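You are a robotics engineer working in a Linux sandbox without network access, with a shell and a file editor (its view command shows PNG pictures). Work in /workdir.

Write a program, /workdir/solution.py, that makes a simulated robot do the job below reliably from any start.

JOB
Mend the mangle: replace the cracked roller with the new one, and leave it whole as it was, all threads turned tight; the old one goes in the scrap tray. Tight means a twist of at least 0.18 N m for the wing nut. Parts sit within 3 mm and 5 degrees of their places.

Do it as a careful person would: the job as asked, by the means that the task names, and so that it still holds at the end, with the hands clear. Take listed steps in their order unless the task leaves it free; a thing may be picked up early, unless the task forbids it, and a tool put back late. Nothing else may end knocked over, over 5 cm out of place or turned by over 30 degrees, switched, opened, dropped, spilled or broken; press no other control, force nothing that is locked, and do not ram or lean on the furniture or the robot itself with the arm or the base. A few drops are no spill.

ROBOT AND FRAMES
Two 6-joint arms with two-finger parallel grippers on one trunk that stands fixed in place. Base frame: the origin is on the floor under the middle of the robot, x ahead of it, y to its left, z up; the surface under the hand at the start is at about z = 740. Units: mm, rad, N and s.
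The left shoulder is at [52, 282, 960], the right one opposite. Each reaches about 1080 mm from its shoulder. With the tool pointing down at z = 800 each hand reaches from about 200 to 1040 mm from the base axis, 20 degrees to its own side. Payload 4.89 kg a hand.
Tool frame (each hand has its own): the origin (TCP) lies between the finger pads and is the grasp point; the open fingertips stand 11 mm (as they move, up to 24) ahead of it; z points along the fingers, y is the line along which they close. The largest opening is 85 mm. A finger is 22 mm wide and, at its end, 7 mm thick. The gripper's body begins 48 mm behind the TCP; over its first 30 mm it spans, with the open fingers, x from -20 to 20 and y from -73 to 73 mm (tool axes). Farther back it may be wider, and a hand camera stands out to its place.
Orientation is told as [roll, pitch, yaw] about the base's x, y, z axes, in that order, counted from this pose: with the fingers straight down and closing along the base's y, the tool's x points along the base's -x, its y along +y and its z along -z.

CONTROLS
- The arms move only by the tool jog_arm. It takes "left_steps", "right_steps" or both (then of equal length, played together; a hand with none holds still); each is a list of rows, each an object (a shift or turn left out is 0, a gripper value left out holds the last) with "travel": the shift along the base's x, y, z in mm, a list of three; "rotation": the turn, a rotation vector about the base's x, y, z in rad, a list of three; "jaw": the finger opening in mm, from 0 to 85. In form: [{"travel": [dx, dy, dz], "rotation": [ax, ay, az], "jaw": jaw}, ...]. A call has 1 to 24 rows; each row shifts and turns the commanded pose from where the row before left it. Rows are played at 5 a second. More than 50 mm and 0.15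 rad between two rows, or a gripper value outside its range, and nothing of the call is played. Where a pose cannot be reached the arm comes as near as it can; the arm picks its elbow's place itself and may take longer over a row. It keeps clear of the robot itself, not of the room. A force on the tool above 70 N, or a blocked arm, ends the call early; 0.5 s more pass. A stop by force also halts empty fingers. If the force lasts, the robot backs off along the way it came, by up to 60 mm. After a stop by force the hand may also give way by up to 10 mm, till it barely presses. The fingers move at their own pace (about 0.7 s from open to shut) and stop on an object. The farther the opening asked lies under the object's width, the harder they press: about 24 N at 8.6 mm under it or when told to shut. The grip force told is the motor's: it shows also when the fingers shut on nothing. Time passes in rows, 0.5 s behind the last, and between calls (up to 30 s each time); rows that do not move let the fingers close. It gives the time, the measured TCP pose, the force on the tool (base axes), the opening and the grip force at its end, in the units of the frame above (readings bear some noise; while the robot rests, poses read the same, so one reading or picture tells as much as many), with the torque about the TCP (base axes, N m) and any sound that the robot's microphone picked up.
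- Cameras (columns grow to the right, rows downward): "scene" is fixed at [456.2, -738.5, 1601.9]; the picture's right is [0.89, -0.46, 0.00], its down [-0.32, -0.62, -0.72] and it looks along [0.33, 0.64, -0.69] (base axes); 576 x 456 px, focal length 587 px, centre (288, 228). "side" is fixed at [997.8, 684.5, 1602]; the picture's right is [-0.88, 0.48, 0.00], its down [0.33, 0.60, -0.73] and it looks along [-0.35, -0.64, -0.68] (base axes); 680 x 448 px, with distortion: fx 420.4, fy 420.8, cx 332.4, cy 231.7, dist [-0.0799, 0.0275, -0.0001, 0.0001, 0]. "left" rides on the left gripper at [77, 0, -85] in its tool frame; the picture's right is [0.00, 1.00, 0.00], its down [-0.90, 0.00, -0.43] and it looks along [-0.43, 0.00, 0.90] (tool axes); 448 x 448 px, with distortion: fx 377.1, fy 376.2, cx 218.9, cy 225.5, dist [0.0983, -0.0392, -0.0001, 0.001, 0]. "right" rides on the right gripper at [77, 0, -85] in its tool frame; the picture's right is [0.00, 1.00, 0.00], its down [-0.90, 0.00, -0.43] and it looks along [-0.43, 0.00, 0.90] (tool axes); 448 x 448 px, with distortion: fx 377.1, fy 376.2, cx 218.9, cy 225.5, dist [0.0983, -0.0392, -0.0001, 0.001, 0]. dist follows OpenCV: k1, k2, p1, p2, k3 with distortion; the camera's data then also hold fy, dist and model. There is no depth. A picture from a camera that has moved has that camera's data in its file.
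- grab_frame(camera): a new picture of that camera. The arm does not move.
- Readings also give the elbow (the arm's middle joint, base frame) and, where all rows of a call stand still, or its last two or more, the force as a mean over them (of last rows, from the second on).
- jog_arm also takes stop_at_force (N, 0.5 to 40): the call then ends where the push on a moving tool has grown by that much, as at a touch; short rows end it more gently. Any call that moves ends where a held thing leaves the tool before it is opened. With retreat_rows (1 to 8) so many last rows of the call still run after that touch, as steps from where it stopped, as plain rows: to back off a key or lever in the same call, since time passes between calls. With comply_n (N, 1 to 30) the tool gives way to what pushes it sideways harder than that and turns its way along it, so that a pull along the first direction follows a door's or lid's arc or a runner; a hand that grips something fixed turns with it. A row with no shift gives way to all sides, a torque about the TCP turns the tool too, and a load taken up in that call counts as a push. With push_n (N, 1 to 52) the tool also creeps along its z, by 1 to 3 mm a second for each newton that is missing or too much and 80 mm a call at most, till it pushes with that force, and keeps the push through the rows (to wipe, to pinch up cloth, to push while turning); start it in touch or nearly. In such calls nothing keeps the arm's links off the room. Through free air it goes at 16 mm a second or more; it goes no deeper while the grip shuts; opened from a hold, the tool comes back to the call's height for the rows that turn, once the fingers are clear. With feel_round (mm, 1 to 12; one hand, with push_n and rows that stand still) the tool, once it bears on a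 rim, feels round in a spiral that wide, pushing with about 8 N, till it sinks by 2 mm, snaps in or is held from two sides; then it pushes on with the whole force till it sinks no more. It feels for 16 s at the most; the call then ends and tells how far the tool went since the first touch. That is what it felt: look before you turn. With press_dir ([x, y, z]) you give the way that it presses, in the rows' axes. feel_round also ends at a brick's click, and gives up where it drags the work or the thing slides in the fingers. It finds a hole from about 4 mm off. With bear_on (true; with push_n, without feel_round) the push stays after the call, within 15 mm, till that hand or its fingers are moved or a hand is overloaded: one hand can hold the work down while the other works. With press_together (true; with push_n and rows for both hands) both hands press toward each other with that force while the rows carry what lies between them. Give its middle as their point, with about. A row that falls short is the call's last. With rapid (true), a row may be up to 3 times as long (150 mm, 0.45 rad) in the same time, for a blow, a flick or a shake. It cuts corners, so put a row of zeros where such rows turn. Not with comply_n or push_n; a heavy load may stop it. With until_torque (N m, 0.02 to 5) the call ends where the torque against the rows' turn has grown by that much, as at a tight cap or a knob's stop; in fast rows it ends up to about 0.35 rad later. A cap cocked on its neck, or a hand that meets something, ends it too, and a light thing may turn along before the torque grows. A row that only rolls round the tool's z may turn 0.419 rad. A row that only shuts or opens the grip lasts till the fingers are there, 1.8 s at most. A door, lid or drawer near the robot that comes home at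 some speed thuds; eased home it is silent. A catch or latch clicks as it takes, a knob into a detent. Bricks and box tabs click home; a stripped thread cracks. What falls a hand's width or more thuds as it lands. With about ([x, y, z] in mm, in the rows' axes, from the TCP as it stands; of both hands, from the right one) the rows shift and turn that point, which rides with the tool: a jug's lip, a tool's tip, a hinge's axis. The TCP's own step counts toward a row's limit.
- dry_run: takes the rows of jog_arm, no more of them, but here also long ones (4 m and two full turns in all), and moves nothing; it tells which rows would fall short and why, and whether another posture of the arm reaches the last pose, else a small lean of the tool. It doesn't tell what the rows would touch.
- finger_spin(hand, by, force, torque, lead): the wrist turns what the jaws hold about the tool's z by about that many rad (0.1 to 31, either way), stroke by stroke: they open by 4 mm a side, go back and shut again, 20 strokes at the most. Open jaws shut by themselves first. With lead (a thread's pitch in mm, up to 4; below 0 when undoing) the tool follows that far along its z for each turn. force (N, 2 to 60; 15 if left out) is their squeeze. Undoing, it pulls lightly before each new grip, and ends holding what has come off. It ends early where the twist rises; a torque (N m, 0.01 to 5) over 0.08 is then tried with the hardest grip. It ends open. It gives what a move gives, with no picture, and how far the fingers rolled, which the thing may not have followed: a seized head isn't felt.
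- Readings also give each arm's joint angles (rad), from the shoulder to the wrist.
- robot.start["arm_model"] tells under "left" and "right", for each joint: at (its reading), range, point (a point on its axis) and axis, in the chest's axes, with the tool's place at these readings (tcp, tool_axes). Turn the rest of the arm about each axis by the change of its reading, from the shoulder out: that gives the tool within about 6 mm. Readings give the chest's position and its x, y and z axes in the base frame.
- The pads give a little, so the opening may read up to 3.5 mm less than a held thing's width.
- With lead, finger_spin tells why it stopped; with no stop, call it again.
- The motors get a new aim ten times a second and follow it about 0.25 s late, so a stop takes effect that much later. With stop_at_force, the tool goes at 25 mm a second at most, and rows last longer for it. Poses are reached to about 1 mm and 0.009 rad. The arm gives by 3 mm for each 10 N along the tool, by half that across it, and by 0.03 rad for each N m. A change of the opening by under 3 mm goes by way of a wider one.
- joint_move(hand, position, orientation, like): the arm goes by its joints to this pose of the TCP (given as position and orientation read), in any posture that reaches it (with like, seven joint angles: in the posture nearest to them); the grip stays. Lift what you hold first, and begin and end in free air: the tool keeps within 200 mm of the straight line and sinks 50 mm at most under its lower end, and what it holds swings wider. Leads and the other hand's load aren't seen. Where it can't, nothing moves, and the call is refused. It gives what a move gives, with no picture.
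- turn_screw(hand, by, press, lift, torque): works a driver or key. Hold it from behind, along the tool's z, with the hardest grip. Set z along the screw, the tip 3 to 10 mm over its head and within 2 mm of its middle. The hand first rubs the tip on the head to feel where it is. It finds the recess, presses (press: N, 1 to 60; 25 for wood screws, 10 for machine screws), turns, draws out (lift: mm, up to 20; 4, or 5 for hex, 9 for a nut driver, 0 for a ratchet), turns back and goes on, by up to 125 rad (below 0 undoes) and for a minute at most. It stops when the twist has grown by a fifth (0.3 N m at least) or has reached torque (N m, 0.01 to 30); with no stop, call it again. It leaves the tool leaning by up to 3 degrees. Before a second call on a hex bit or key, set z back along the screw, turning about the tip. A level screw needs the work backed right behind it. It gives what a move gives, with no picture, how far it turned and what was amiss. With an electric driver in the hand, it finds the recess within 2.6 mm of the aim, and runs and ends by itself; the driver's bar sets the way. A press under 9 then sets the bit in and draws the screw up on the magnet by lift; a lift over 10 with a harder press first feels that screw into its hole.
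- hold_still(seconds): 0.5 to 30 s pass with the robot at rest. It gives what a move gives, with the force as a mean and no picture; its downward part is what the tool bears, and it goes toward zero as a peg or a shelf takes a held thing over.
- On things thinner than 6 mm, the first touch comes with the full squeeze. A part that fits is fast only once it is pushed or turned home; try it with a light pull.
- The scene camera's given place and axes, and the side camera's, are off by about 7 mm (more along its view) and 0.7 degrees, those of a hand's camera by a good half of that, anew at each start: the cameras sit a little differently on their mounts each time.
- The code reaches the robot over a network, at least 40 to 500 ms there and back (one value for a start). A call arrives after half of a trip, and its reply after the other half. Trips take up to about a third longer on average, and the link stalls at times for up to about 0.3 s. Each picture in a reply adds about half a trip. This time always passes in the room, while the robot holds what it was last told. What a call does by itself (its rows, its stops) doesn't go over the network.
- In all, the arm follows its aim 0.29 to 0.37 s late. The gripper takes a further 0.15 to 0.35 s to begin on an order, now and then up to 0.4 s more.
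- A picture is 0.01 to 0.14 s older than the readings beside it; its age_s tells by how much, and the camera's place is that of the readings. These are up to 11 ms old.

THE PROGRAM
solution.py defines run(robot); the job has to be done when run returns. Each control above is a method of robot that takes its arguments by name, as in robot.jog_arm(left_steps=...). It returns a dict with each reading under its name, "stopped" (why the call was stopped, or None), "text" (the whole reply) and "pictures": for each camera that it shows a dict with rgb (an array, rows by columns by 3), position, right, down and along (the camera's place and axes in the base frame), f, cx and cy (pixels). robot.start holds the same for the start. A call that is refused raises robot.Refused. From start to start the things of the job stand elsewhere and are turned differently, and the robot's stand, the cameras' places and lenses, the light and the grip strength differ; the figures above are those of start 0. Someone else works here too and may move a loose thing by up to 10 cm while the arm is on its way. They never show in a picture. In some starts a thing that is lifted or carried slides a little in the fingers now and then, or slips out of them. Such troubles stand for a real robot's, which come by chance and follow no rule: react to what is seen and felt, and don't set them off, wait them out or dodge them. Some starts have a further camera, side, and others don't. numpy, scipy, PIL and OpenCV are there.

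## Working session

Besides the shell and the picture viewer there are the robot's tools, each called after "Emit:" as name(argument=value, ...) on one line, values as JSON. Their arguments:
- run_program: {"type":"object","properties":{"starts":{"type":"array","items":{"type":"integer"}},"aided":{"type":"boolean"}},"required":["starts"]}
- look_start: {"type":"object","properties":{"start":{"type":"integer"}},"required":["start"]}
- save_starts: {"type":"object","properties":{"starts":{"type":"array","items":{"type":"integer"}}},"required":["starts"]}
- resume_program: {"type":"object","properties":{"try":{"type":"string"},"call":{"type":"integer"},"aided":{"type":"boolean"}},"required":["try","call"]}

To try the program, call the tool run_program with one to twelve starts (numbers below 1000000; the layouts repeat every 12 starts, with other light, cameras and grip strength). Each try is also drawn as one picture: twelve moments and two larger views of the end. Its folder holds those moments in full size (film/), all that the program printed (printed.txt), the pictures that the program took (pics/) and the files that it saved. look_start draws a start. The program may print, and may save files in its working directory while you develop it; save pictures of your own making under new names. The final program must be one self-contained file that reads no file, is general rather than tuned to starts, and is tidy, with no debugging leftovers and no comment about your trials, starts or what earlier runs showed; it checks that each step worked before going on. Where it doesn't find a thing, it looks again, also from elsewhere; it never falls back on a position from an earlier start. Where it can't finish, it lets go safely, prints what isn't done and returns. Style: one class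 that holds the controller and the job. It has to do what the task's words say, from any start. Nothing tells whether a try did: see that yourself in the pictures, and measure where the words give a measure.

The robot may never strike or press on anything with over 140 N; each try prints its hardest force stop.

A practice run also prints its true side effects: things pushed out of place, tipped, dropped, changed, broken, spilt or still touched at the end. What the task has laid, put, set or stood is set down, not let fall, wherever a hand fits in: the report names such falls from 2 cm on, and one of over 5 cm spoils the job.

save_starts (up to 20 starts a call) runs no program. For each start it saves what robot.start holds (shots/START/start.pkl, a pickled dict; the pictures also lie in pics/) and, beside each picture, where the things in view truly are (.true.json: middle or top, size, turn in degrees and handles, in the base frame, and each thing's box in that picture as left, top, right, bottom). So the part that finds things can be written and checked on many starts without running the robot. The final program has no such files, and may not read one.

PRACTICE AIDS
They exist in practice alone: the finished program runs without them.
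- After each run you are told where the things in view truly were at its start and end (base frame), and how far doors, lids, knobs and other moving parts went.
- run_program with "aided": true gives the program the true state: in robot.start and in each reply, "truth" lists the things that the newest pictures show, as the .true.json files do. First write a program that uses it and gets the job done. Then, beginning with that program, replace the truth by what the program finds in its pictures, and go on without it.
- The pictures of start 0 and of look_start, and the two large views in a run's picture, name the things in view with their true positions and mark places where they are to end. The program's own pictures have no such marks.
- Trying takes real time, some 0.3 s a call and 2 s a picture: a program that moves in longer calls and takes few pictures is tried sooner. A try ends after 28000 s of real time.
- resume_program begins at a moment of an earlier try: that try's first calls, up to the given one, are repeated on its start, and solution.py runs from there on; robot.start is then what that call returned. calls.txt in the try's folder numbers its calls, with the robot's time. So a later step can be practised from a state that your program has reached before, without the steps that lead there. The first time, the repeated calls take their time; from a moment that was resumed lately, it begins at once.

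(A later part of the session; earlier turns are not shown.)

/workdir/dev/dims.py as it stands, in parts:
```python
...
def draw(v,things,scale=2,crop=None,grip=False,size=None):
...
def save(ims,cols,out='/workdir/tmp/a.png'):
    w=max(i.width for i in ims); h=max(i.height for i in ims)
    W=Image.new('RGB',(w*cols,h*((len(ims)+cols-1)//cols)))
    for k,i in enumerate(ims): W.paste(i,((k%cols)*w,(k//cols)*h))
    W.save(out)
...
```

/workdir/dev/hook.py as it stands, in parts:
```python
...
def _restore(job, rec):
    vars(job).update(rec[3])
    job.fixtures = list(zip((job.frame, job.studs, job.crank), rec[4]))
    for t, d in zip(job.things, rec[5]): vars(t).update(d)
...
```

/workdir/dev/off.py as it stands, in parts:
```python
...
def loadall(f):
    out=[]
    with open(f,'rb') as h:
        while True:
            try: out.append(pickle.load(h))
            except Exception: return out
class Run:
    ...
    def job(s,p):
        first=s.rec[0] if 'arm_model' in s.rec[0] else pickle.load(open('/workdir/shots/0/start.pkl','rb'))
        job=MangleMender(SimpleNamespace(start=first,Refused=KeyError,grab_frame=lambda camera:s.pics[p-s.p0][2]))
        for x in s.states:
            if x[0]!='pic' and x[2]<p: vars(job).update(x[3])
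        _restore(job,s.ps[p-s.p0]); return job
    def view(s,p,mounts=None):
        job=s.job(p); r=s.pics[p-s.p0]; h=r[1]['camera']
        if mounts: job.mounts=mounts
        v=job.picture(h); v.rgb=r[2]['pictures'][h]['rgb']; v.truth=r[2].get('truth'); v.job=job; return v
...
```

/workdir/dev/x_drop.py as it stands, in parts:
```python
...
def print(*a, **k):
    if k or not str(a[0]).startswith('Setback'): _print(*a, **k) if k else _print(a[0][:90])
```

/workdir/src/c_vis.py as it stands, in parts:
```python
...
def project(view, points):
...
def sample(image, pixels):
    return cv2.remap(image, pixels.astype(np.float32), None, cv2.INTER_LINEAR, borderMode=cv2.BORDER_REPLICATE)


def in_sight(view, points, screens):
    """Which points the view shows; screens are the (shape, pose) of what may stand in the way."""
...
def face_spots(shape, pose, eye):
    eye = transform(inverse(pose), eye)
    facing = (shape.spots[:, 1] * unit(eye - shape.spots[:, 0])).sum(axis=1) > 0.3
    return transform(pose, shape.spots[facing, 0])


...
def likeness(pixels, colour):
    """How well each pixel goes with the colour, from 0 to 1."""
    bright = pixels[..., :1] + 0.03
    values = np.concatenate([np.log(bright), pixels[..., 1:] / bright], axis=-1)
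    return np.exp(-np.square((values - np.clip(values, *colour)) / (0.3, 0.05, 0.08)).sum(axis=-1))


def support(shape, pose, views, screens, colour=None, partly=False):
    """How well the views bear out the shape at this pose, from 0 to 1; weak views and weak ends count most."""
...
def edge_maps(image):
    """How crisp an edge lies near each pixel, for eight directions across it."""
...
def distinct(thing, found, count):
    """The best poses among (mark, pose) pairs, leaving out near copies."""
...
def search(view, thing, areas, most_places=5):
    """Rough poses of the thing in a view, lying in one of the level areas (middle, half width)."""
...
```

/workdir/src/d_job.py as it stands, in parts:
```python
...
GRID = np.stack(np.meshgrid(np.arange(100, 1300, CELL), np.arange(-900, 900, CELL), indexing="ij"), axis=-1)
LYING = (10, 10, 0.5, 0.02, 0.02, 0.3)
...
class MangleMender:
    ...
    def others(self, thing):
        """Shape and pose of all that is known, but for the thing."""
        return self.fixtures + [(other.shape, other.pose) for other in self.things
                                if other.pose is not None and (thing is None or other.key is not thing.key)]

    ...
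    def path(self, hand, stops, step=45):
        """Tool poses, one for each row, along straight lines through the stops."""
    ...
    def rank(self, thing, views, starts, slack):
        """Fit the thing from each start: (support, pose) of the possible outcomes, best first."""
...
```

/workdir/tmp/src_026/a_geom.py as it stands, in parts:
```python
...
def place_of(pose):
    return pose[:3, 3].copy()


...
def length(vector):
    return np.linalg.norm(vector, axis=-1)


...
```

```bash
cd /workdir && sed -n 800,1070p src/d_job.py; cat dev/hook.py; cat dev/t_survey.py; cat dev/lib.py
```

```text
        The tool wobbles a little as it rolls; that is learned here and taken off the rolls to come."""
        self.set_jaw(hand, WINGS_CLEAR)
        start = place_of(self.tool(hand))
        if angle and not self.roll(hand, angle):
            raise Setback(f"the {hand} hand was held up")
        self.wobble[hand][:2] += 0.05 * angle * (place_of(self.tool(hand)) - start)[:2]
        self.play(hand, [{"travel": (0.8 * (point - place_of(self.tool(hand)))).tolist()}, {"jaw": 0}])
        if not EMPTY < self.opening(hand) < 9:
            raise Setback("the grip on the wing nut missed")

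    def is_loose(self, hand):
        """Whether the nut in the fingers follows a light pull."""
        start = self.tool(hand)
        self.creep(hand, raised(start, 8), 6, 2)
        return self.tool(hand)[2, 3] > start[2, 3] + 2.5

    def unscrew(self, nut):
        """Turn the held nut up its stud by half turns, till a light pull finds it free."""
        hand, nut.hand, nut.tight = nut.hand, None, False
        home = place_of(self.seat(nut) @ nut.grip.pose)
        height = nut.pose[2, 3] - self.seat(nut)[2, 3]
        for _ in range(48):
            if height > THREAD - 1 and self.is_loose(hand):
                nut.hand = hand
                self.follow_load(nut)
                return
            angle = PI / 2 - self.wrist_roll(hand)
            if angle < 0.5:
                self.regrip(hand, -PI, home + min(height, THREAD) * Z)
            elif self.roll(hand, angle, PITCH, until_torque=0.25 if height > 1.5 else 0.9):
                height += PITCH * angle / (2 * PI)
            else:
                break
        raise Setback("the wing nut does not come off")

    def catch_thread(self, nut):
        """Press the nut on its stud and turn it in without letting go; then try it with a light pull."""
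        hand, seat = nut.hand, self.seat(nut)
        poses = [seat @ turn(-angle * Z) @ inverse(seat) @ self.tool(hand) for angle in np.linspace(0, PI, 24)]
        self.play(hand, rows_along(poses), push_n=4, press_dir=[0, 0, -1], until_torque=0.25)
        if self.is_loose(hand):
            raise Setback("the wing nut did not catch its thread")

    def tighten(self, hand):
        """Turn on in small steps; True once two steps in a row have met the full twist."""
        twists = [0]
        while self.wrist_roll(hand) > -2.5 and self.opening(hand) < 12:
            self.play(hand, [{"rotation": [0, 0, -0.05]}])
            twists.append(self.state[hand + "_moment"][2])
            if min(twists[-2:]) > TIGHT:
                return True
        return False

    def screw_down(self, nut):
        """Turn the held nut down its stud by half turns, slowly near the end, till it is tight."""
        hand, nut.hand = nut.hand, None
        home = place_of(self.seat(nut) @ nut.grip.pose)
        height = min(nut.pose[2, 3] - self.seat(nut)[2, 3], THREAD - PITCH / 2)
        self.set_jaw(hand, WINGS_CLEAR)
        self.withdraw(OTHER[hand])
        self.settle(hand, shift(home + height * Z) @ turn(self.yaw_and_tilt(hand, self.tool(hand))[0] * Z) @ DOWN)
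        for _ in range(20):
            self.regrip(hand, PI if self.wrist_roll(hand) < -1 else 0, home + max(PITCH / 2, height) * Z)
            angle = -PI / 2 - self.wrist_roll(hand)
            height += PITCH * angle / (2 * PI)
            if not self.roll(hand, angle, PITCH, 0.32 if height > 1.2 else 0.135, until_torque=0.18):
                nut.tight = self.tighten(hand)
                break
        nut.pose = self.tool(hand) @ inverse(nut.grip.pose)
        self.release(hand, WINGS_CLEAR)

    # ------------------------------------------------------------ the job

    def is_off(self, thing):
        """Whether the thing lies clear of the mangle."""
        local = transform(inverse(self.mangle) @ thing.pose, thing.shape.points)
        return local[:, 2].max() < 70 and not (np.abs(local[:, :2]) < (30, 125)).all(axis=1).any()

    def is_scrapped(self, thing):
        self.locate(self.tray)
        ends = transform(inverse(self.tray.pose) @ thing.pose, [126 * Y, -126 * Y])
        return (np.abs(ends) < (32, 143, 32)).all()

    def is_seated(self, thing):
        seat = self.seat(thing)
        if thing.pieces is NUT:
            return thing.tight and length(place_of(thing.pose) - place_of(seat)) < 2
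        return length(place_of(thing.pose) - place_of(seat)) < 2.8 and apart(thing, thing.pose, seat) < 4

    def take_off(self, thing):
        if not self.shift_to(thing, self.table_goals(thing, [(1 - up[2], up) for up in thing.ups])):
            self.make_room(thing)

    def scrap(self, thing):
        bed = self.tray.pose @ shift(25 * Z)
        if not (self.shift_to(thing, [(0, bed), (0, bed @ HALF_TURN)])
                or self.shift_to(thing, self.table_goals(thing, [(0, Z)], place_of(bed) - 250 * X))):
            self.make_room(thing)

    def put_in(self, thing):
        """Fit the part, or else bring it a step nearer to a pose from which it can be fitted."""
        seat = self.seat(thing)
        plan = self.plan(thing, [(0, seat), (0 if thing is self.new else 0.6, seat @ HALF_TURN)], thing.fitting_grips)
        if not plan:
            self.set_upright(thing)
            return
        hand, grip, goal = plan
        self.grasp(hand, thing, grip)
        self.lift(thing)
        self.lower_into_seat(thing, goal)
        thing.pose = goal
        self.release(hand, grip.opening)

    def screw_on(self, nut):
        """Fit the nut, or else bring it a step nearer to that; one that is tight but not home comes off again."""
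        if nut.tight:
            self.take_off(nut)
            return
        top = raised(self.seat(nut), THREAD)
        plan = self.plan(nut, [(0, top), (0, top @ HALF_TURN)], nut.fitting_grips)
        if not plan:
            self.set_upright(nut)
            return
        hand, grip, _ = plan
        self.grasp(hand, nut, grip)
        if not self.is_on_stud(nut):
            point = place_of(top @ grip.pose)
            wound_up = shift(point) @ turn((self.bearing(hand, point) + PI / 2) * Z) @ DOWN
            self.lift(nut)
            self.lower_into_seat(nut, wound_up @ inverse(grip.pose))
            self.catch_thread(nut)
        self.screw_down(nut)

    def set_upright(self, thing):
        """Lay the thing down nearer to upright, or else move it to where there is room for that."""
        now = self.same_way_up(thing)
        stages = sorted(self.table_goals(thing, [(0, now)]), key=lambda stage: stage[0])
        if now[2] < 0.9 and thing.is_long:
            if self.hand_over(thing):
                return
        elif now[2] < 0.9:
            goals = self.table_goals(thing, [(1 - up[2], up if up[2] > 0.9 else unit(up + 0.35 * now))
                                             for up in thing.ups if up[2] > now[2] + 0.5])
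            useful = (stage for stage in stages if self.plan(changed(thing, pose=stage[1]), goals, thing.all_grips))
            if self.shift_to(thing, goals) or self.shift_to(thing, list(islice(useful, 4))):
                return
        if not self.shift_to(thing, stages):
            self.make_room(thing)

    def meetings(self, thing):
        """Ways for both hands to hold the thing in the air: (pose, giver, its grips, taker's grip from the top)."""
        middle = self.on_table(sum(self.bases.values()) / 2)
        ways = []
        for (ahead, height), quarter, tip, side, giver in product(((430, 250), (380, 320)), range(4),
                                                                  (PI / 2 * X, PI / 4 * Y), BOTH, HANDS):
            pose = shift(middle + (ahead, 0, height)) @ turn(quarter * PI / 2 * Z) @ turn(side * tip)
            inward = {hand: [grip for grip in thing.all_grips
                             if (pose @ grip.pose)[:3, 2] @ unit(-SIDE[hand] * Y - Z) > 0.97
                             and np.isfinite(self.strain(hand, pose @ grip.pose))] for hand in HANDS}
            ways += [(self.strain(OTHER[giver], pose @ grip.pose) + grip.cost + 3 * grip.pose[2, 2] + height / 200,
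                      pose, giver, inward[giver], grip) for grip in inward[OTHER[giver]] if grip.pose[2, 2] < -0.65]
        for _, pose, giver, grips, second in sorted(ways, key=lambda way: way[0]):
            shape = hand_shape(second.opening, True)
            grips = [grip for grip in grips if (thing.pose @ grip.pose)[2, 2] < -0.55
                     and gap(hand_shape(grip.opening, True), grip.pose, shape, second.pose) > 12]
            if (grips and gap(shape, second.pose, thing.shape, np.eye(4)) > 2
                    and self.clearance(shape, pose @ second.pose, thing) > 20):
                yield pose, giver, grips, second

    def hand_over(self, thing):
        """Turn a long part upright in the air, by passing it from hand to hand; False if there is no way."""
        goals = self.table_goals(thing, [(0, Z)])
        for pose, giver, grips, second in islice(self.meetings(thing), 24):
            taker = OTHER[giver]
            fetch = self.plan(thing, [(0, pose)], grips, [giver])
            lay = fetch and self.plan(changed(thing, pose=pose, hand=taker), goals, [second])
            if lay:
                break
        else:
            return False
        first = fetch[1]
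        self.grasp(giver, thing, first)
        self.lift(thing)
        self.travel(giver, pose @ first.pose)
        self.measure_load(thing)
        self.withdraw(taker)
        thing.hand = None
        try:
            self.move(taker, backed(thing.pose @ second.pose, 150), jaw=second.opening)
            self.move(taker, self.run_in(taker, thing.pose @ second.pose), step=20)
            self.close_in(taker, thing, second)
        finally:
            thing.hand = thing.hand or giver
        self.release(giver, first.opening)
        self.move(giver, backed(self.tool(giver), 100))
        self.withdraw(giver)
        self.set_down(thing, lay[2])
        return True

    def make_room(self, thing):
        """The thing can't be gripped well where it lies: pinch it out of there, or move its neighbour away."""
        def move_away(part, grips):
            return self.shift_to(part, self.table_goals(part, [(0, self.same_way_up(part))]), grips)

        def distance(part):
            return gap(thing.shape, thing.pose, part.shape, part.pose)

        if not thing.is_long and not self.is_aloft(thing.pose) and move_away(thing, pinches(thing)):
            return
        loose = [part for part in self.things if part is not thing and part.parking and part.pose is not None
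                 and self.is_off(part) and distance(part) < 50]
        for part in sorted(loose, key=distance):
            self.locate(part)
            if move_away(part, part.all_grips):
                return
        raise Setback(f"there is no way to take hold of the {thing.name}")

    def recover(self):
        """After a setback, lay down what the hands still hold and take them clear."""
        for _, hand in product(range(3), HANDS):
            thing, opening = self.load(hand), round(self.opening(hand))
            try:
                if thing:
                    thing.grip = changed(thing.grip, width=opening, least=0)
                    self.lift(thing)
                    self.put_aside(thing)
                elif not self.is_free(hand, self.tool(hand), opening, 3):
                    self.release(hand, min(85, max(30, opening + 16)))
                self.withdraw(hand)
            except (Setback, self.robot.Refused) as setback:
                print(f"Setback: {setback}.")

    def see_to(self, thing, step, is_done):
        """Look at the thing and work on it, till it is seen to be done."""
        for _ in range(14):
            try:
                self.locate(thing)
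                if is_done(thing):
                    return
                step(thing)
            except (Setback, self.robot.Refused) as setback:
                print(f"Setback: {setback}.")
                self.recover()
        raise RuntimeError(f"the {thing.name} would not go where it should")

    def mend(self):
        stack = [*self.blocks, self.spring, self.bar]
        steps = [(f"take off the {part.name}", part, self.take_off, self.is_off) for part in (stack + self.nuts)[::-1]]
        steps += [("put the cracked roller in the scrap tray", self.old, self.scrap, self.is_scrapped)]
        steps += [(f"fit the {part.name}", part, self.put_in, self.is_seated) for part in [self.new] + stack]
        steps += [("screw on the wing nut", nut, self.screw_on, self.is_seated) for nut in self.nuts]
        steps += [("check the scrap tray", self.old, self.scrap, self.is_scrapped)]
        try:
            self.survey()
            while steps:
                self.see_to(*steps[0][1:])
                steps.pop(0)
            print("The mangle is mended.")
        except (RuntimeError, Setback, self.robot.Refused) as reason:
            print(f"Stopped: {reason}. Not done: {'; '.join(step[0] for step in steps)}.")
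            self.recover()
        for hand in HANDS:
            with suppress(Setback, self.robot.Refused):
                self.withdraw(hand)


def run(robot):
    MangleMender(robot).mend()


# ================= practice hook (not part of the final file)
import pickle, time, sys, traceback
_T0 = time.process_time()
def _log(*a):
    with open('log.txt', 'a') as f: print(*a, file=f)
def _p(T): return None if T is None else f"{np.round(T[:3,3],1).tolist()} yaw{np.degrees(np.arctan2(T[1,1],T[0,1])):.1f} tilt{np.degrees(np.arccos(np.clip(T[2,2],-1,1))):.1f}"
class _Spy:
    def __init__(s, r):
        s.r = r; s.start = r.start; s.Refused = r.Refused; s.n = 0; s.pics = 0; s.truth = []; s.clock = 0; s.states = open('states.pkl', 'wb'); s.rec = open('rec.pkl', 'wb'); pickle.dump(dict(r.start), s.rec)
    def __getattr__(s, name):
        def call(**kw):
            try: out = getattr(s.r, name)(**kw)
            except s.Refused as e:
                s.n += 1; _log('   REFUSED', name, str(e)[:200]); pickle.dump((name, kw, str(e)), s.rec); raise
            s.n += 1; pickle.dump((name, kw, dict(out)), s.rec); s.rec.flush()
            s.clock = out.get('clock', s.clock)
            if name == 'grab_frame': s.pics += 1; s.truth = out.get('truth') or []
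            if name == 'dry_run':
                if 'every row' not in out['text']: _log('      dry', out['text'][:150].replace('\n', ' '))
            elif name != 'grab_frame':
                heard = [l for l in out['text'].split('\n') if l.startswith('heard')]
                h = 'right' if 'right_steps' in kw else 'left'
                if 'out of reach' in out['text']: _log('      SHORT', s.n, h, out[h + '_position'])
                if heard or out['stopped']: _log('      stop', s.n, h, (out['stopped'] or '')[:90], heard, out[h + '_position'], 'op', out[h + '_opening'], 'F', out[h + '_wrist_force'])
            return out
        return call
def _wrap(name):
    f = getattr(MangleMender, name)
    def g(self, *a, **k):
        th = next((x for x in a if isinstance(x, SimpleNamespace) and hasattr(x, 'seat')), None); r = self.robot
        tag = lambda: f"{r.clock:.0f}s c{r.n} p{r.pics} cpu{time.process_time()-_T0:.0f} {name} {th.name if th else ''}"
        if name == 'see_to': _log('==', tag(), a[1].__name__); self.stage = getattr(self, 'stage', -1) + 1; _dump(self, 'see_to')
        if name == 'locate': _dump(self, 'locate')
        try: out = f(self, *a, **k)
        except Setback as e:
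            if not hasattr(e, 'seen'): e.seen = 1; _log('  SETBACK', tag(), e)
            raise
        if name == 'rank': _log('      rank', f'p{r.pics}', len(a[1]), [(round(float(m), 2), np.round(p[:3, 3]).astype(int).tolist(), round(np.degrees(np.arccos(np.clip(p[2, 2], -1, 1))))) for m, p in out[:3]])
        elif name == 'tighten': _log('      tighten', out, self.state[a[0] + '_moment'], self.opening(a[0]), self.state[a[0] + '_grip_force'])
        elif name == 'plan': _log('   ', tag(), out and (out[0], out[1].width, _p(th.pose @ out[1].pose), '->', _p(out[2] @ out[1].pose)))
        elif name in ('calibrate', 'find_mangle', 'survey', 'fine_tune'): _log('   ', tag(), _p(self.mangle), np.round(_S[-8:], 2).tolist())
        elif name != 'see_to':
            t = ''
            if name in ('locate', 'confirm', 'measure_load'):
                c = [x for x in r.truth if x['name'] == th.name]
                if c:
                    x = min(c, key=lambda x: length(np.array(x['centre']) - th.pose[:3, 3])); t = f"err {np.round(th.pose[:3,3]-x['centre'],1).tolist()} true yaw{x['yaw']} tilt{x['tilt']}"
                t += f' sup {_S[-1]:.2f}'
            _log('   ', tag(), _p(th.pose), t)
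        return out
    setattr(MangleMender, name, g)
for _n in 'see_to rank fine_tune tighten plan calibrate find_mangle survey locate confirm measure_load catch_thread close_in make_room lift set_down put_aside lower_into_seat unscrew screw_down hand_over'.split():
    if hasattr(MangleMender, _n): _wrap(_n)
def _dump(job, tag):
    d = {k: v for k, v in vars(job).items() if k in ('mounts', 'given_mounts', 'table', 'table_colours', 'mangle', 'bases', 'stage')}
    if tag != 'pic': d.update(bare=job.bare, headroom=job.headroom.astype(np.float32))
    d['state'] = {k: v for k, v in job.state.items() if k != 'pictures'}
    pickle.dump((tag, job.robot.n, job.robot.pics, d, [p for _, p in job.fixtures], [{k: getattr(t, k) for k in ('pose', 'hand', 'in_hand', 'grip', 'misses', 'tight')} for t in job.things]), job.robot.states); job.robot.states.flush()
def _restore(job, rec):
    vars(job).update(rec[3])
    job.fixtures = list(zip((job.frame, job.studs, job.crank), rec[4]))
    for t, d in zip(job.things, rec[5]): vars(t).update(d)
_picture = MangleMender.picture
def _pic(self, hand):
    v = _picture(self, hand); _dump(self, 'pic'); return v
MangleMender.picture = _pic
_S = []; _support = support
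def support(*a, **k):
    _S.append(float(_support(*a, **k))); return _S[-1]
def run(robot):
    spy = _Spy(robot)
    if '_RESUME' in globals():
        import base64, zlib
        first, rec = pickle.loads(zlib.decompress(base64.b64decode(_RESUME))); spy.start = first
        job = MangleMender(spy); _restore(job, rec); spy.n, spy.pics = rec[1:3]; job.survey = lambda: None
        see, skip = job.see_to, [job.stage]; job.stage -= 1
        def see_to(*a):
            skip[0] -= 1
            if skip[0] < 0: return see(*a)
        job.see_to = see_to
    else: job = MangleMender(spy)
    if '_extra' in globals(): _extra(job)
    try: job.mend()
    except Exception: _log(traceback.format_exc()); print('CRASH')
    _log('END', spy.clock, spy.n, spy.pics, time.process_time() - _T0)
exec(open('/workdir/dev/off.py').read())
from multiprocessing import Pool
def one(s):
    r=Run(f'023_start{s}'); x=next(x for x in r.states if x[0]=='see_to'); job=r.job(x[2]+1); _restore(job,x)
    views=[r.view(p,job.mounts) for p in range(1,7)]; out=f'{s}'
    job.tray.pose=job.new.pose=None
    for thing in (job.tray,job.new):
        ranked=sorted([hit for view in views for hit in job.rank(thing,[view],search(view,thing,[(place_of(job.mangle),620)]),LYING)],key=lambda h:-h[0])
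        ranked=job.rank(thing,views,distinct(thing,ranked,8),LYING) or [(0,np.eye(4))]
        thing.pose=ranked[0][1]; nxt=next((h for h in ranked if length(h[1][:3,3]-thing.pose[:3,3])>100),(0,np.eye(4)))
        tr=[c['centre'] for c in r.rec[0]['truth'] if c['name']==thing.name]
        out+=f' | {ranked[0][0]:.2f} {thing.pose[:3,3].round()} true {tr} next {nxt[0]:.2f} {nxt[1][:3,3].round()}'
    return out
print('\n'.join(Pool(2).map(one,range(48,60))))
import sys, glob, pickle, time, os
os.environ['OPENBLAS_NUM_THREADS']='1'
for f in ('a_geom','b_parts','c_vis'): exec(open(f'/workdir/src/{f}.py').read())
from PIL import Image, ImageDraw
_s=open('/workdir/dev/dims.py').read()
R0=np.diag([-1.,1,-1]); gripper=hand_shape
exec(_s[_s.index('def tool'):_s.index('@lru')]); exec(_s[_s.index('def load'):_s.index('S=lambda')])
```

```bash
cd /workdir && export OMP_NUM_THREADS=1 && cat > dev/t_s76.py <<'E'
exec(open('/workdir/dev/off.py').read())
r=Run('026_start76'); x=next(x for x in r.states if x[0]=='see_to'); job=r.job(x[2]+1); _restore(job,x)
print(x[2], job.new.pose[:3,3], job.tray.pose[:3,3])
ims=[]
for p in range(1,x[2]+1):
    v=r.view(p,job.mounts); im=draw(v,[(job.new.shape,job.new.pose)],1); ImageDraw.Draw(im).text((3,3),f'p{p} {v.hand}',fill=(255,0,0)); ims.append(im)
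save(ims[:6],3)
E
python dev/t_s76.py; grep -n "new roller" runs/026_start76/log.txt | head -8; dev/lg 026_start76 "see_to new roller" 0 30 1
```

```text
18 [1224.13 -135.6   760.11] [ 874.06 -360.25  739.09]
123:== 695s c345 p50 cpu89 see_to new roller put_in
173:    1036s c508 p98 cpu212 locate new roller [873.7, -359.6, 764.6] yaw-90.3 tilt0.1  sup 0.90
174:    1036s c508 p98 cpu213 plan new roller None
175:    1036s c508 p98 cpu217 plan new roller None
176:  SETBACK 1036s c508 p98 cpu217 make_room new roller there is no way to take hold of the new roller
180:    1054s c515 p100 cpu221 locate new roller [875.0, -357.9, 760.3] yaw-90.6 tilt0.0  sup 0.09
181:    1054s c515 p100 cpu221 plan new roller None
182:    1054s c515 p100 cpu224 plan new roller None
== 695s c345 p50 see_to new roller put_in
rank p51 1 []
rank p51 1 [(0.44, [1171, -54, 761], 0), (0.4, [1173, -53, 759], 1), (0.39, [1151, -66, 759], 2)]
rank p52 2 []
rank p53 1 [(0.48, [1116, -65, 762], 3), (0.48, [1200, -42, 760], 4), (0.47, [1117, -65, 760], 3)]
rank p54 2 [(0.37, [1115, -48, 762], 2), (0.34, [1125, -57, 758], 5), (0.33, [1126, -65, 757], 3)]
rank p55 2 [(0.42, [1200, -55, 771], 7), (0.37, [1177, -57, 788], 13), (0.36, [1179, -56, 784], 14)]
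rank p56 3 [(0.36, [1195, -54, 779], 5), (0.34, [1192, -56, 782], 6), (0.32, [1190, -57, 784], 2)]
rank p57 1 [(0.46, [1048, -21, 759], 5), (0.44, [1047, 8, 760], 1), (0.41, [1026, -58, 760], 1)]
rank p58 2 [(0.35, [1028, 4, 761], 4), (0.34, [1028, 3, 764], 5), (0.33, [1048, -22, 760], 5)]
rank p59 2 [(0.35, [1025, 16, 760], 7), (0.35, [1024, 29, 760], 5), (0.34, [1023, 28, 760], 6)]
rank p60 1 [(0.46, [1072, 58, 760], 4), (0.45, [1164, -318, 759], 4), (0.43, [1165, -318, 760], 3)]
rank p61 2 []
rank p62 2 [(0.4, [1159, -317, 766], 6), (0.38, [1145, -314, 781], 19), (0.38, [1146, -314, 781], 16)]
rank p63 1 [(0.55, [1021, 7, 760], 3), (0.45, [1018, 26, 763], 3), (0.41, [1009, 33, 760], 2)]
rank p64 2 [(0.41, [1021, 7, 761], 14), (0.39, [1022, 7, 760], 24), (0.34, [994, -18, 760], 3)]
rank p65 1 [(0.47, [1148, -55, 758], 4), (0.44, [1147, -59, 760], 1), (0.43, [1148, -59, 759], 1)]
rank p66 2 [(0.34, [1130, -48, 771], 15), (0.33, [1128, -50, 773], 14), (0.32, [1131, -56, 771], 2)]
rank p67 1 [(0.5, [1162, -296, 762], 2), (0.5, [1164, -296, 761], 3), (0.49, [1188, -296, 758], 6)]
rank p68 2 [(0.31, [1163, -296, 763], 4), (0.31, [1163, -297, 763], 4)]
rank p69 2 []
rank p70 1 [(0.44, [979, -46, 762], 5), (0.43, [985, -26, 761], 3), (0.4, [1007, -72, 762], 2)]
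rank p71 2 [(0.39, [976, -45, 766], 5), (0.37, [973, -42, 771], 9), (0.37, [969, -34, 777], 16)]
rank p72 1 [(0.54, [744, -51, 858], 8), (0.53, [744, -51, 868], 12), (0.51, [745, -56, 896], 2)]
rank p73 2 []
rank p74 2 []
rank p75 1 [(0.31, [1104, 64, 758], 2)]
rank p76 1 [(0.5, [1006, -227, 756], 4), (0.49, [1005, -226, 758], 5), (0.49, [1005, -227, 758], 5)]
rank p77 2 [(0.38, [995, -229, 771], 9), (0.3, [1034, -204, 759], 3)]
rank p78 2 [(0.47, [874, -359, 762], 1), (0.44, [873, -360, 764], 10), (0.31, [873, -360, 765], 4)]
rank p79 3 [(0.39, [874, -360, 760], 2), (0.39, [874, -360, 761], 3), (0.39, [874, -360, 760], 1)]
```

View /workdir/tmp/a.png

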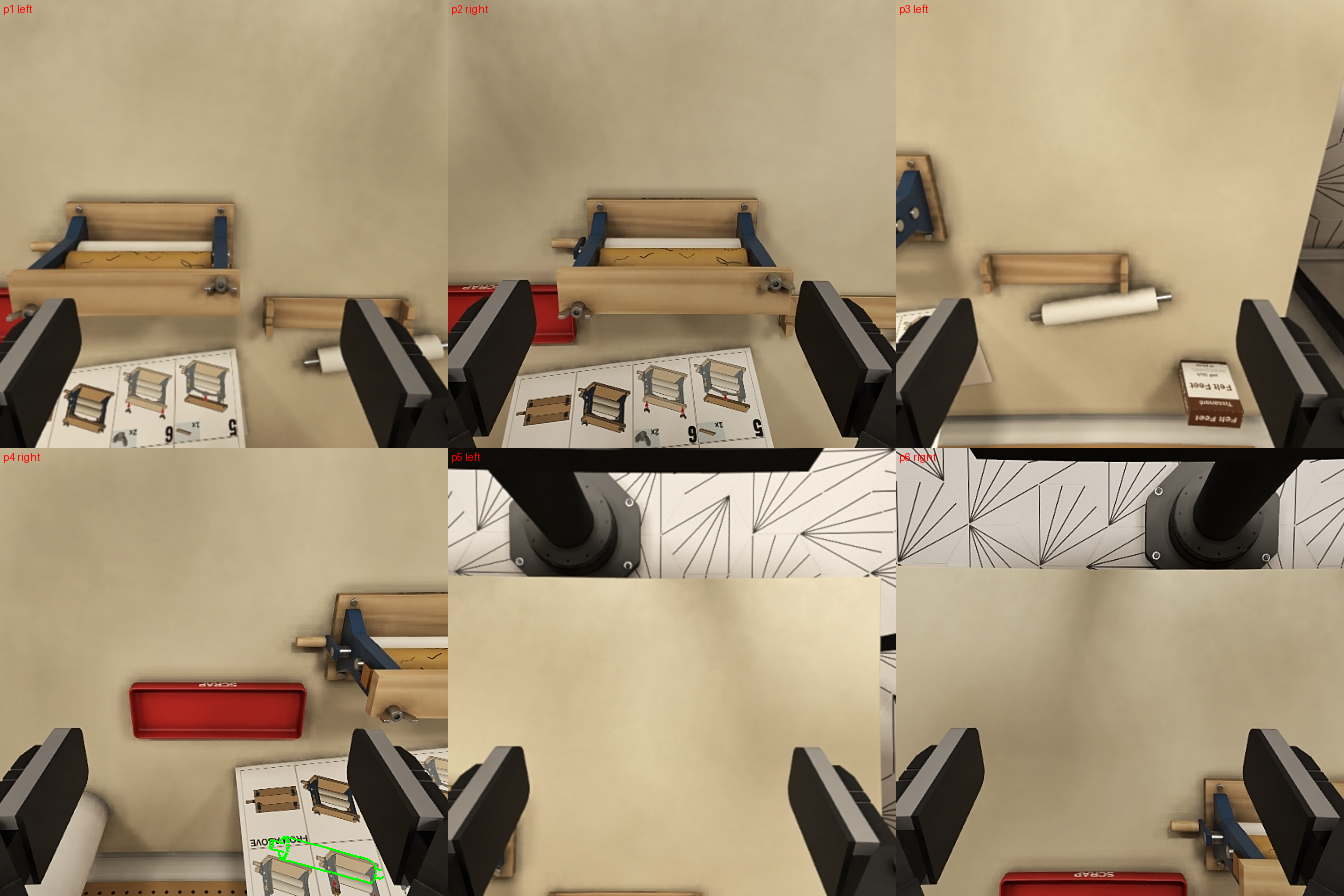

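```bash
cd /workdir && export OMP_NUM_THREADS=1 && cat > dev/t_s76.py <<'E'
exec(open('/workdir/dev/off.py').read())
r=Run('026_start76'); x=next(x for x in r.states if x[0]=='see_to'); job=r.job(x[2]+1); _restore(job,x)
views=[r.view(p,job.mounts) for p in range(1,7)]; thing=job.new; thing.pose=None
allh=[]
for i,view in enumerate(views):
    h=job.rank(thing,[view],search(view,thing,[(place_of(job.mangle),620)]),LYING); allh+=h
    print(i+1,[(round(m,2),p[:3,3].round().tolist()) for m,p in h[:5]])
rk=job.rank(thing,views,distinct(thing,allh,8),LYING)
for m,p in rk: print(round(m,2),p[:3,3].round(),[ (round(support(thing.shape,p,[v],job.others(thing),None,True),2),round(support(thing.shape,p,[v],job.others(thing),thing.colour,True),2)) for v in views])
p=min(allh,key=lambda h:length(h[1][:2,3]-(941,333))-100*h[0])[1]
for v in views:
    spots=face_spots(thing.shape,p,place_of(v.pose)); spots=spots[in_sight(v,spots,job.others(thing))]
    if len(spots):
        px=sample(v.image,project(v,spots)[None])[0]; b=px[:,:1]+.03; print(len(spots),np.median(np.hstack([np.log(b),px[:,1:]/b]),0), likeness(px,thing.colour).mean())
save([draw(v,[(thing.shape,p)],2) for v in (views[0],views[2])],2)
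E
python dev/t_s76.py
```

```text
1 [(np.float64(0.46), [1057.0, 80.0, 760.0]), (np.float64(0.41), [1054.0, 80.0, 760.0]), (np.float64(0.4), [1071.0, -8.0, 760.0]), (np.float64(0.37), [1003.0, -15.0, 760.0]), (np.float64(0.36), [988.0, -6.0, 760.0])]
2 [(np.float64(0.49), [989.0, -113.0, 760.0]), (np.float64(0.48), [1002.0, -217.0, 760.0]), (np.float64(0.47), [987.0, -114.0, 760.0]), (np.float64(0.47), [1000.0, -198.0, 760.0]), (np.float64(0.47), [1012.0, -7.0, 760.0])]
3 [(np.float64(0.59), [941.0, 333.0, 760.0]), (np.float64(0.58), [941.0, 332.0, 760.0]), (np.float64(0.53), [940.0, 332.0, 760.0]), (np.float64(0.48), [937.0, 332.0, 760.0]), (np.float64(0.45), [940.0, 332.0, 760.0])]
4 [(np.float64(0.57), [1004.0, -227.0, 760.0]), (np.float64(0.57), [1004.0, -227.0, 760.0]), (np.float64(0.57), [1004.0, -227.0, 760.0]), (np.float64(0.54), [1224.0, -136.0, 760.0]), (np.float64(0.52), [1180.0, -150.0, 760.0])]
5 [(np.float64(0.32), [319.0, 552.0, 760.0]), (np.float64(0.3), [319.0, 553.0, 760.0])]
6 []
0.56 [1224. -135.  760.] [(0.0, 0.0), (0.0, 0.0), (0.0, 0.0), (np.float64(0.56), np.float64(0.56)), (0.0, 0.0), (0.0, 0.0)]
0.56 [1224. -135.  760.] [(0.0, 0.0), (0.0, 0.0), (0.0, 0.0), (np.float64(0.56), np.float64(0.56)), (0.0, 0.0), (0.0, 0.0)]
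0.52 [941. 333. 761.] [(np.float64(0.41), np.float64(0.41)), (0.0, 0.0), (np.float64(0.58), np.float64(0.58)), (0.0, 0.0), (0.0, 0.0), (0.0, 0.0)]
0.52 [941. 333. 761.] [(np.float64(0.41), np.float64(0.41)), (0.0, 0.0), (np.float64(0.58), np.float64(0.58)), (0.0, 0.0), (0.0, 0.0), (0.0, 0.0)]
0.52 [1214. -158.  760.] [(0.0, 0.0), (0.0, 0.0), (0.0, 0.0), (np.float64(0.52), np.float64(0.52)), (0.0, 0.0), (0.0, 0.0)]
0.49 [1001. -201.  760.] [(np.float64(0.48), np.float64(0.48)), (np.float64(0.47), np.float64(0.47)), (0.0, 0.0), (np.float64(0.52), np.float64(0.52)), (0.0, 0.0), (0.0, 0.0)]
0.48 [1004. -227.  760.] [(np.float64(0.39), np.float64(0.39)), (np.float64(0.44), np.float64(0.44)), (0.0, 0.0), (np.float64(0.57), np.float64(0.57)), (0.0, 0.0), (0.0, 0.0)]
0.48 [1004. -227.  760.] [(np.float64(0.39), np.float64(0.39)), (np.float64(0.44), np.float64(0.44)), (0.0, 0.0), (np.float64(0.58), np.float64(0.58)), (0.0, 0.0), (0.0, 0.0)]
0.47 [1216. -159.  760.] [(0.0, 0.0), (0.0, 0.0), (0.0, 0.0), (np.float64(0.47), np.float64(0.47)), (0.0, 0.0), (0.0, 0.0)]
0.44 [1179. -151.  760.] [(np.float64(0.32), np.float64(0.32)), (np.float64(0.4), np.float64(0.35)), (0.0, 0.0), (np.float64(0.55), np.float64(0.55)), (0.0, 0.0), (0.0, 0.0)]
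0.44 [1001. -205.  760.] [(np.float64(0.42), np.float64(0.42)), (np.float64(0.45), np.float64(0.45)), (0.0, 0.0), (np.float64(0.45), np.float64(0.45)), (0.0, 0.0), (0.0, 0.0)]
0.44 [ 989. -114.  760.] [(np.float64(0.43), np.float64(0.43)), (np.float64(0.49), np.float64(0.49)), (np.float64(0.37), np.float64(0.37)), (np.float64(0.37), np.float64(0.37)), (0.0, 0.0), (0.0, 0.0)]
0.44 [ 989. -114.  760.] [(np.float64(0.44), np.float64(0.44)), (np.float64(0.48), np.float64(0.48)), (np.float64(0.34), np.float64(0.34)), (np.float64(0.38), np.float64(0.38)), (0.0, 0.0), (0.0, 0.0)]
0.43 [1181. -150.  760.] [(np.float64(0.35), np.float64(0.34)), (np.float64(0.36), np.float64(0.33)), (0.0, 0.0), (np.float64(0.52), np.float64(0.52)), (0.0, 0.0), (0.0, 0.0)]
0.35 [1154. -291.  760.] [(0.0, 0.0), (np.float64(0.18), np.float64(0.14)), (0.0, 0.0), (np.float64(0.51), np.float64(0.51)), (0.0, 0.0), (0.0, 0.0)]
0.34 [1156. -291.  760.] [(0.0, 0.0), (np.float64(0.2), np.float64(0.15)), (0.0, 0.0), (np.float64(0.48), np.float64(0.48)), (0.0, 0.0), (0.0, 0.0)]
57 [ 0.04 -0.01 -0.08] 0.8772587450043223
172 [ 0.2  -0.02 -0.1 ] 0.945538848008339
```

View /workdir/tmp/a.png

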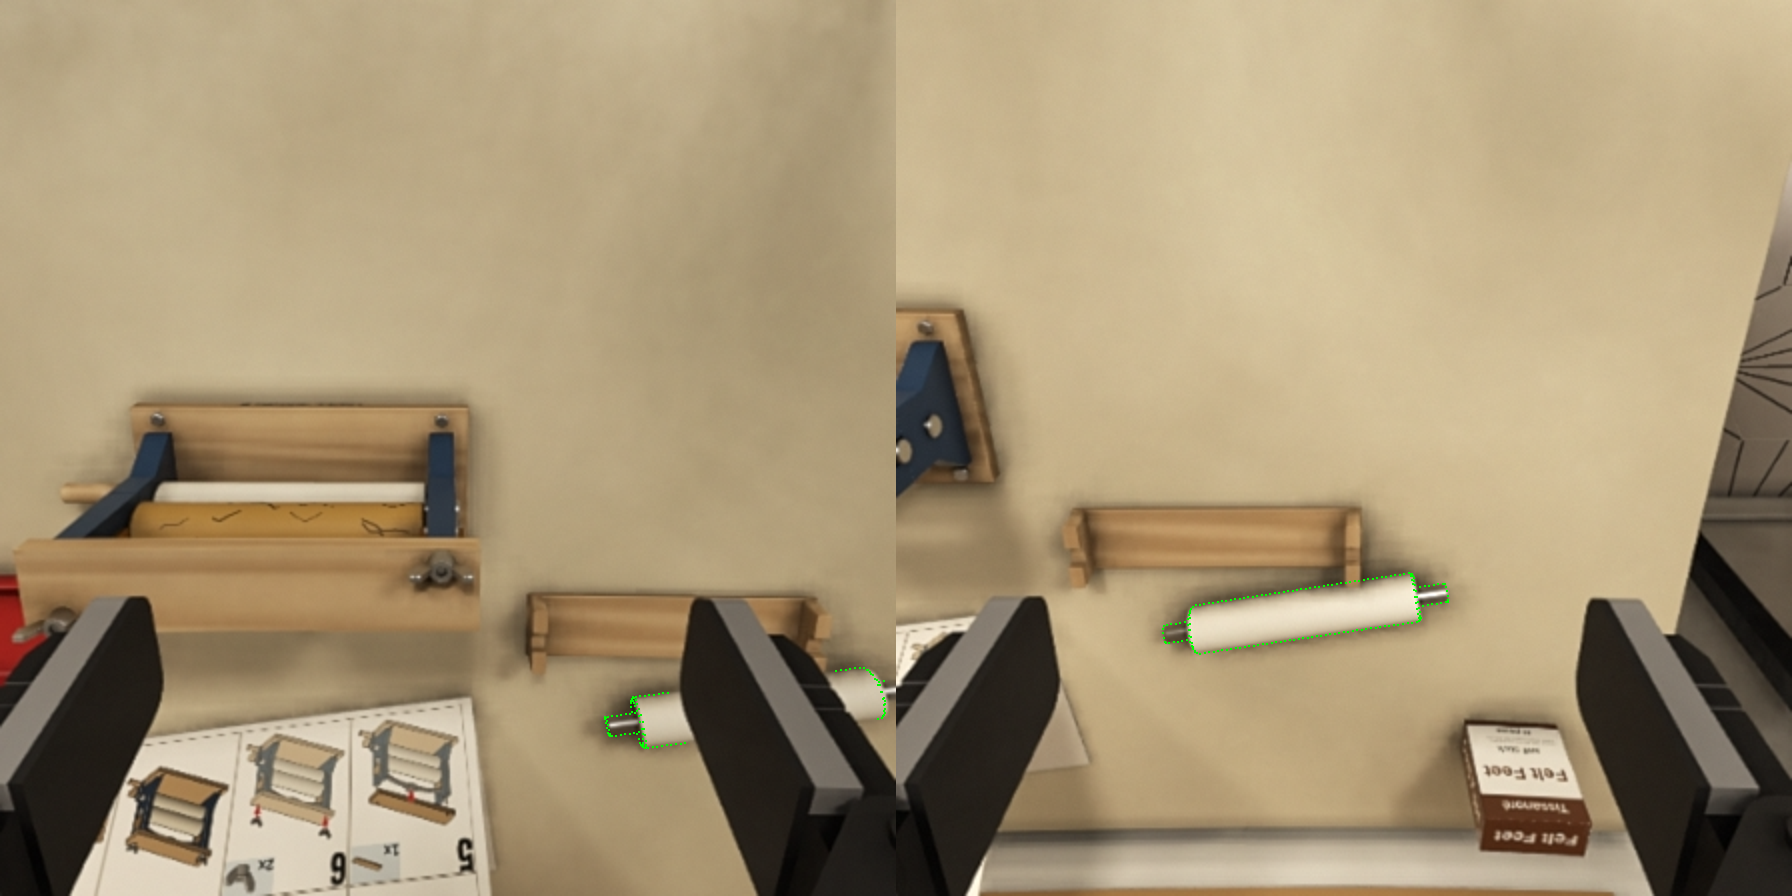

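```bash
cd /workdir && export OMP_NUM_THREADS=1 && ls runs | tr '\n' ' ' | cut -c1-1500; cat > dev/t_survey.py <<'E'
exec(open('/workdir/dev/off.py').read())
from multiprocessing import Pool
def plain(job,thing,p,views):
    out=[];m=[]
    for v in views:
        spots=face_spots(thing.shape,p,place_of(v.pose)); spots=spots[in_sight(v,spots,job.others(thing))]
        if len(spots):
            if not hasattr(v,'e'): v.e=np.max(edge_maps(v.image),axis=0).astype(np.float32)
            out+=list(sample(v.e,project(v,spots)[None])[0]); m+=list(likeness(sample(v.image,project(v,spots)[None])[0],thing.colour))
    return f'e{np.median(out):.2f} c{np.mean(m):.2f}' if out else ''
def one(s):
    r=Run(s); x=next(x for x in r.states if x[0]=='see_to'); job=r.job(x[2]+1); _restore(job,x)
    views=[r.view(p,job.mounts) for p in range(1,7)]; out=f'{s}'
    job.new.pose=None
    for thing in (job.new,):
        ranked=sorted([hit for view in views for hit in job.rank(thing,[view],search(view,thing,[(place_of(job.mangle),620)]),LYING)],key=lambda h:-h[0])
        ranked=job.rank(thing,views,distinct(thing,ranked,8),LYING) or [(0,np.eye(4))]
        seen=[]
        for m,p in ranked:
            if all(length(p[:3,3]-q)>100 for q in seen) and len(seen)<3:
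                seen.append(p[:3,3]); out+=f' | {m:.2f} {p[:2,3].round()} {plain(job,thing,p,views)}'
    return out
print('\n'.join(Pool(2).map(one,[os.path.basename(d) for p in sys.argv[1:] for d in sorted(glob.glob(f'runs/{p}_start*'))])))
E
time python dev/t_survey.py 025 026
```

```text
002_start0 003_start0 004_start0 005_start0 005_start1 005_start2 006_start0 007_start0 008_start0 009_start0 010_start0 011_start0 012_start0 013_start0 014_start0 014_start11 014_start12 014_start16 014_start17 014_start19 014_start20 014_start4 014_start5 014_start7 014_start8 014_start9 015_start0 016_start0 016_start1 016_start7 017_start0 018_start24 018_start25 018_start26 018_start27 018_start28 018_start29 018_start30 018_start32 018_start33 018_start34 018_start35 018_start7 019_start24 019_start33 020_start24 020_start33 021_start24 021_start37 021_start38 021_start39 021_start40 021_start41 021_start42 021_start43 021_start44 021_start45 021_start46 021_start47 022_start36 022_start37 022_start38 022_start39 022_start40 022_start41 022_start42 022_start43 022_start44 022_start45 022_start46 022_start47 023_start48 023_start49 023_start50 023_start51 023_start52 023_start53 023_start54 023_start55 023_start56 023_start57 023_start58 023_start59 024_start48 024_start49 024_start55 024_start58 025_start60 025_start61 025_start62 025_start63 025_start64 025_start65 025_start66 025_start67 025_start68 025_start69 025_start70 025_start71 026_start72 026_start73 026_start74 026_start75 026_start76 026_start77 026_start78 026_start79 026_start80 026_start81 026_start82 026_start83 
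025_start60 | 0.76 [728. 364.] e0.26 c0.94 | 0.43 [986. -52.] e0.53 c0.91 | 0.34 [1164.   84.] e0.57 c0.86
025_start61 | 0.67 [748. 163.] e0.17 c0.96 | 0.45 [1083. -149.] e0.54 c0.91 | 0.37 [1214.  131.] e0.49 c0.90
025_start62 | 0.63 [717. 374.] e0.25 c0.98 | 0.47 [997.  72.] e0.52 c0.93 | 0.44 [ 367. -363.] e0.42 c1.00
025_start63 | 0.78 [1002.  303.] e0.21 c0.93 | 0.49 [1068. -161.] e0.56 c0.90 | 0.48 [1215.   63.] e0.61 c0.89
025_start64 | 0.58 [1223. -140.] e0.60 c0.87 | 0.57 [940. 333.] e0.46 c0.96 | 0.51 [1001. -199.] e0.58 c0.90
025_start65 | 0.71 [850. 205.] e0.32 c0.87 | 0.49 [1176.  372.] e0.64 c0.92 | 0.47 [963.  64.] e0.47 c0.95
025_start66 | 0.69 [724. 155.] e0.17 c0.98 | 0.43 [1002.   39.] e0.56 c0.93 | 0.42 [1004.  -68.] e0.49 c0.90
025_start67 | 0.74 [754. 267.] e0.26 c0.94 | 0.41 [1066.  113.] e0.65 c0.86 | 0.41 [883.  65.] e0.57 c0.91
025_start68 | 0.75 [692. 487.] e0.18 c0.94 | 0.51 [271. 381.] e0.38 c1.00 | 0.48 [964.  43.] e0.57 c0.92
025_start69 | 0.61 [778. 453.] e0.18 c0.98 | 0.48 [1003.   13.] e0.59 c0.91 | 0.47 [1183.  273.] e0.56 c0.89
025_start70 | 0.72 [881. 470.] e0.27 c0.90 | 0.40 [1077.  100.] e0.56 c0.91 | 0.39 [1079.  213.] e0.57 c0.92
025_start71 | 0.70 [816. 290.] e0.31 c0.96 | 0.49 [1067.   -0.] e0.51 c0.85 | 0.39 [981. -79.] e0.59 c0.90
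026_start72 | 0.68 [729. 364.] e0.19 c0.98 | 0.48 [1223. -150.] e0.63 c0.83 | 0.41 [986. -53.] e0.57 c0.93
026_start73 | 0.75 [748. 163.] e0.18 c0.99 | 0.55 [1230.   78.] e0.62 c0.97 | 0.44 [1084. -166.] e0.61 c0.91
026_start74 | 0.58 [1288. -164.] e0.37 c1.00 | 0.55 [1287. -371.] e0.35 c1.00 | 0.51 [718. 373.] e0.27 c0.98
026_start75 | 0.79 [1004.  303.] e0.19 c0.93 | 0.50 [1068. -163.] e0.54 c0.91 | 0.42 [1178.   71.] e0.66 c0.85
026_start76 | 0.56 [1224. -135.] e0.59 c0.87 | 0.52 [941. 333.] e0.54 c0.93 | 0.49 [1001. -201.] e0.59 c0.89
026_start77 | 0.70 [850. 204.] e0.32 c0.86 | 0.48 [1090.  369.] e0.59 c0.94 | 0.47 [963.  64.] e0.58 c0.94
026_start78 | 0.70 [724. 155.] e0.18 c0.97 | 0.47 [1001.   59.] e0.56 c0.89 | 0.44 [1157.  203.] e0.60 c0.90
026_start79 | 0.72 [754. 267.] e0.24 c0.91 | 0.35 [1060.  106.] e0.61 c0.90 | 0.33 [950. 197.] e0.54 c0.82
026_start80 | 0.85 [692. 486.] e0.19 c0.92 | 0.50 [270. 386.] e0.38 c1.00 | 0.44 [964.  43.] e0.58 c0.92
026_start81 | 0.66 [776. 453.] e0.19 c0.96 | 0.46 [1004.   12.] e0.55 c0.90 | 0.42 [1040.  217.] e0.66 c0.82
026_start82 | 0.74 [881. 470.] e0.27 c0.96 | 0.44 [1288. -119.] e0.15 c1.00 | 0.43 [1077.  109.] e0.55 c0.90
026_start83 | 0.67 [817. 291.] e0.23 c0.96 | 0.47 [981.  -9.] e0.58 c0.93 | 0.46 [ 318. -382.] e0.55 c0.99
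real	4m59.442s
user	9m40.922s
sys	0m2.039s
```

```bash
cd /workdir && export OMP_NUM_THREADS=1 && cat > dev/t_bare.py <<'E'
exec(open('/workdir/dev/off.py').read())
ims=[]
for s in range(72,84):
    st=loadall(f'runs/026_start{s}/states.pkl'); x=next(x for x in st if x[0]=='see_to'); d=x[3]
    g=GRID[d['headroom']>60]; print(s%12,d['mangle'][:2,3].round(),g.min(0),g.max(0))
    im=np.dstack([d['bare']*200,(d['headroom']>60)*200,d['bare']*0]).astype(np.uint8)[::-1,::-1]
    ims.append(Image.fromarray(im).resize((360,240),0))
save(ims,4)
E
python dev/t_bare.py; ls runs/026_start79 runs/026_start79/film
```

```text
0 [744.   0.] [ 410 -640] [1160  650]
1 [794. -50.] [ 450 -650] [1200  600]
2 [794.  50.] [ 460 -600] [1220  650]
3 [794. -50.] [ 460 -640] [1200  600]
4 [744. -50.] [ 400 -640] [1160  600]
5 [694. 150.] [ 360 -500] [1110  670]
6 [794. -50.] [ 450 -800] [1290  600]
7 [594. 150.] [ 260 -500] [1010  660]
8 [694. 150.] [ 360 -500] [1110  670]
9 [744. 150.] [ 400 -500] [1150  640]
10 [794. 150.] [ 450 -500] [1210  770]
11 [744.  50.] [ 400 -600] [1160  660]
runs/026_start79:
calls.txt
film
film.png
log.txt
pics
printed.txt
rec.pkl
solution.py
states.pkl

runs/026_start79/film:
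00_0s.png
01_51s.png
02_94s.png
03_188s.png
04_302s.png
05_422s.png
06_652s.png
07_851s.png
08_1050s.png
09_1294s.png
10_1525s.png
11_1796s.png
```

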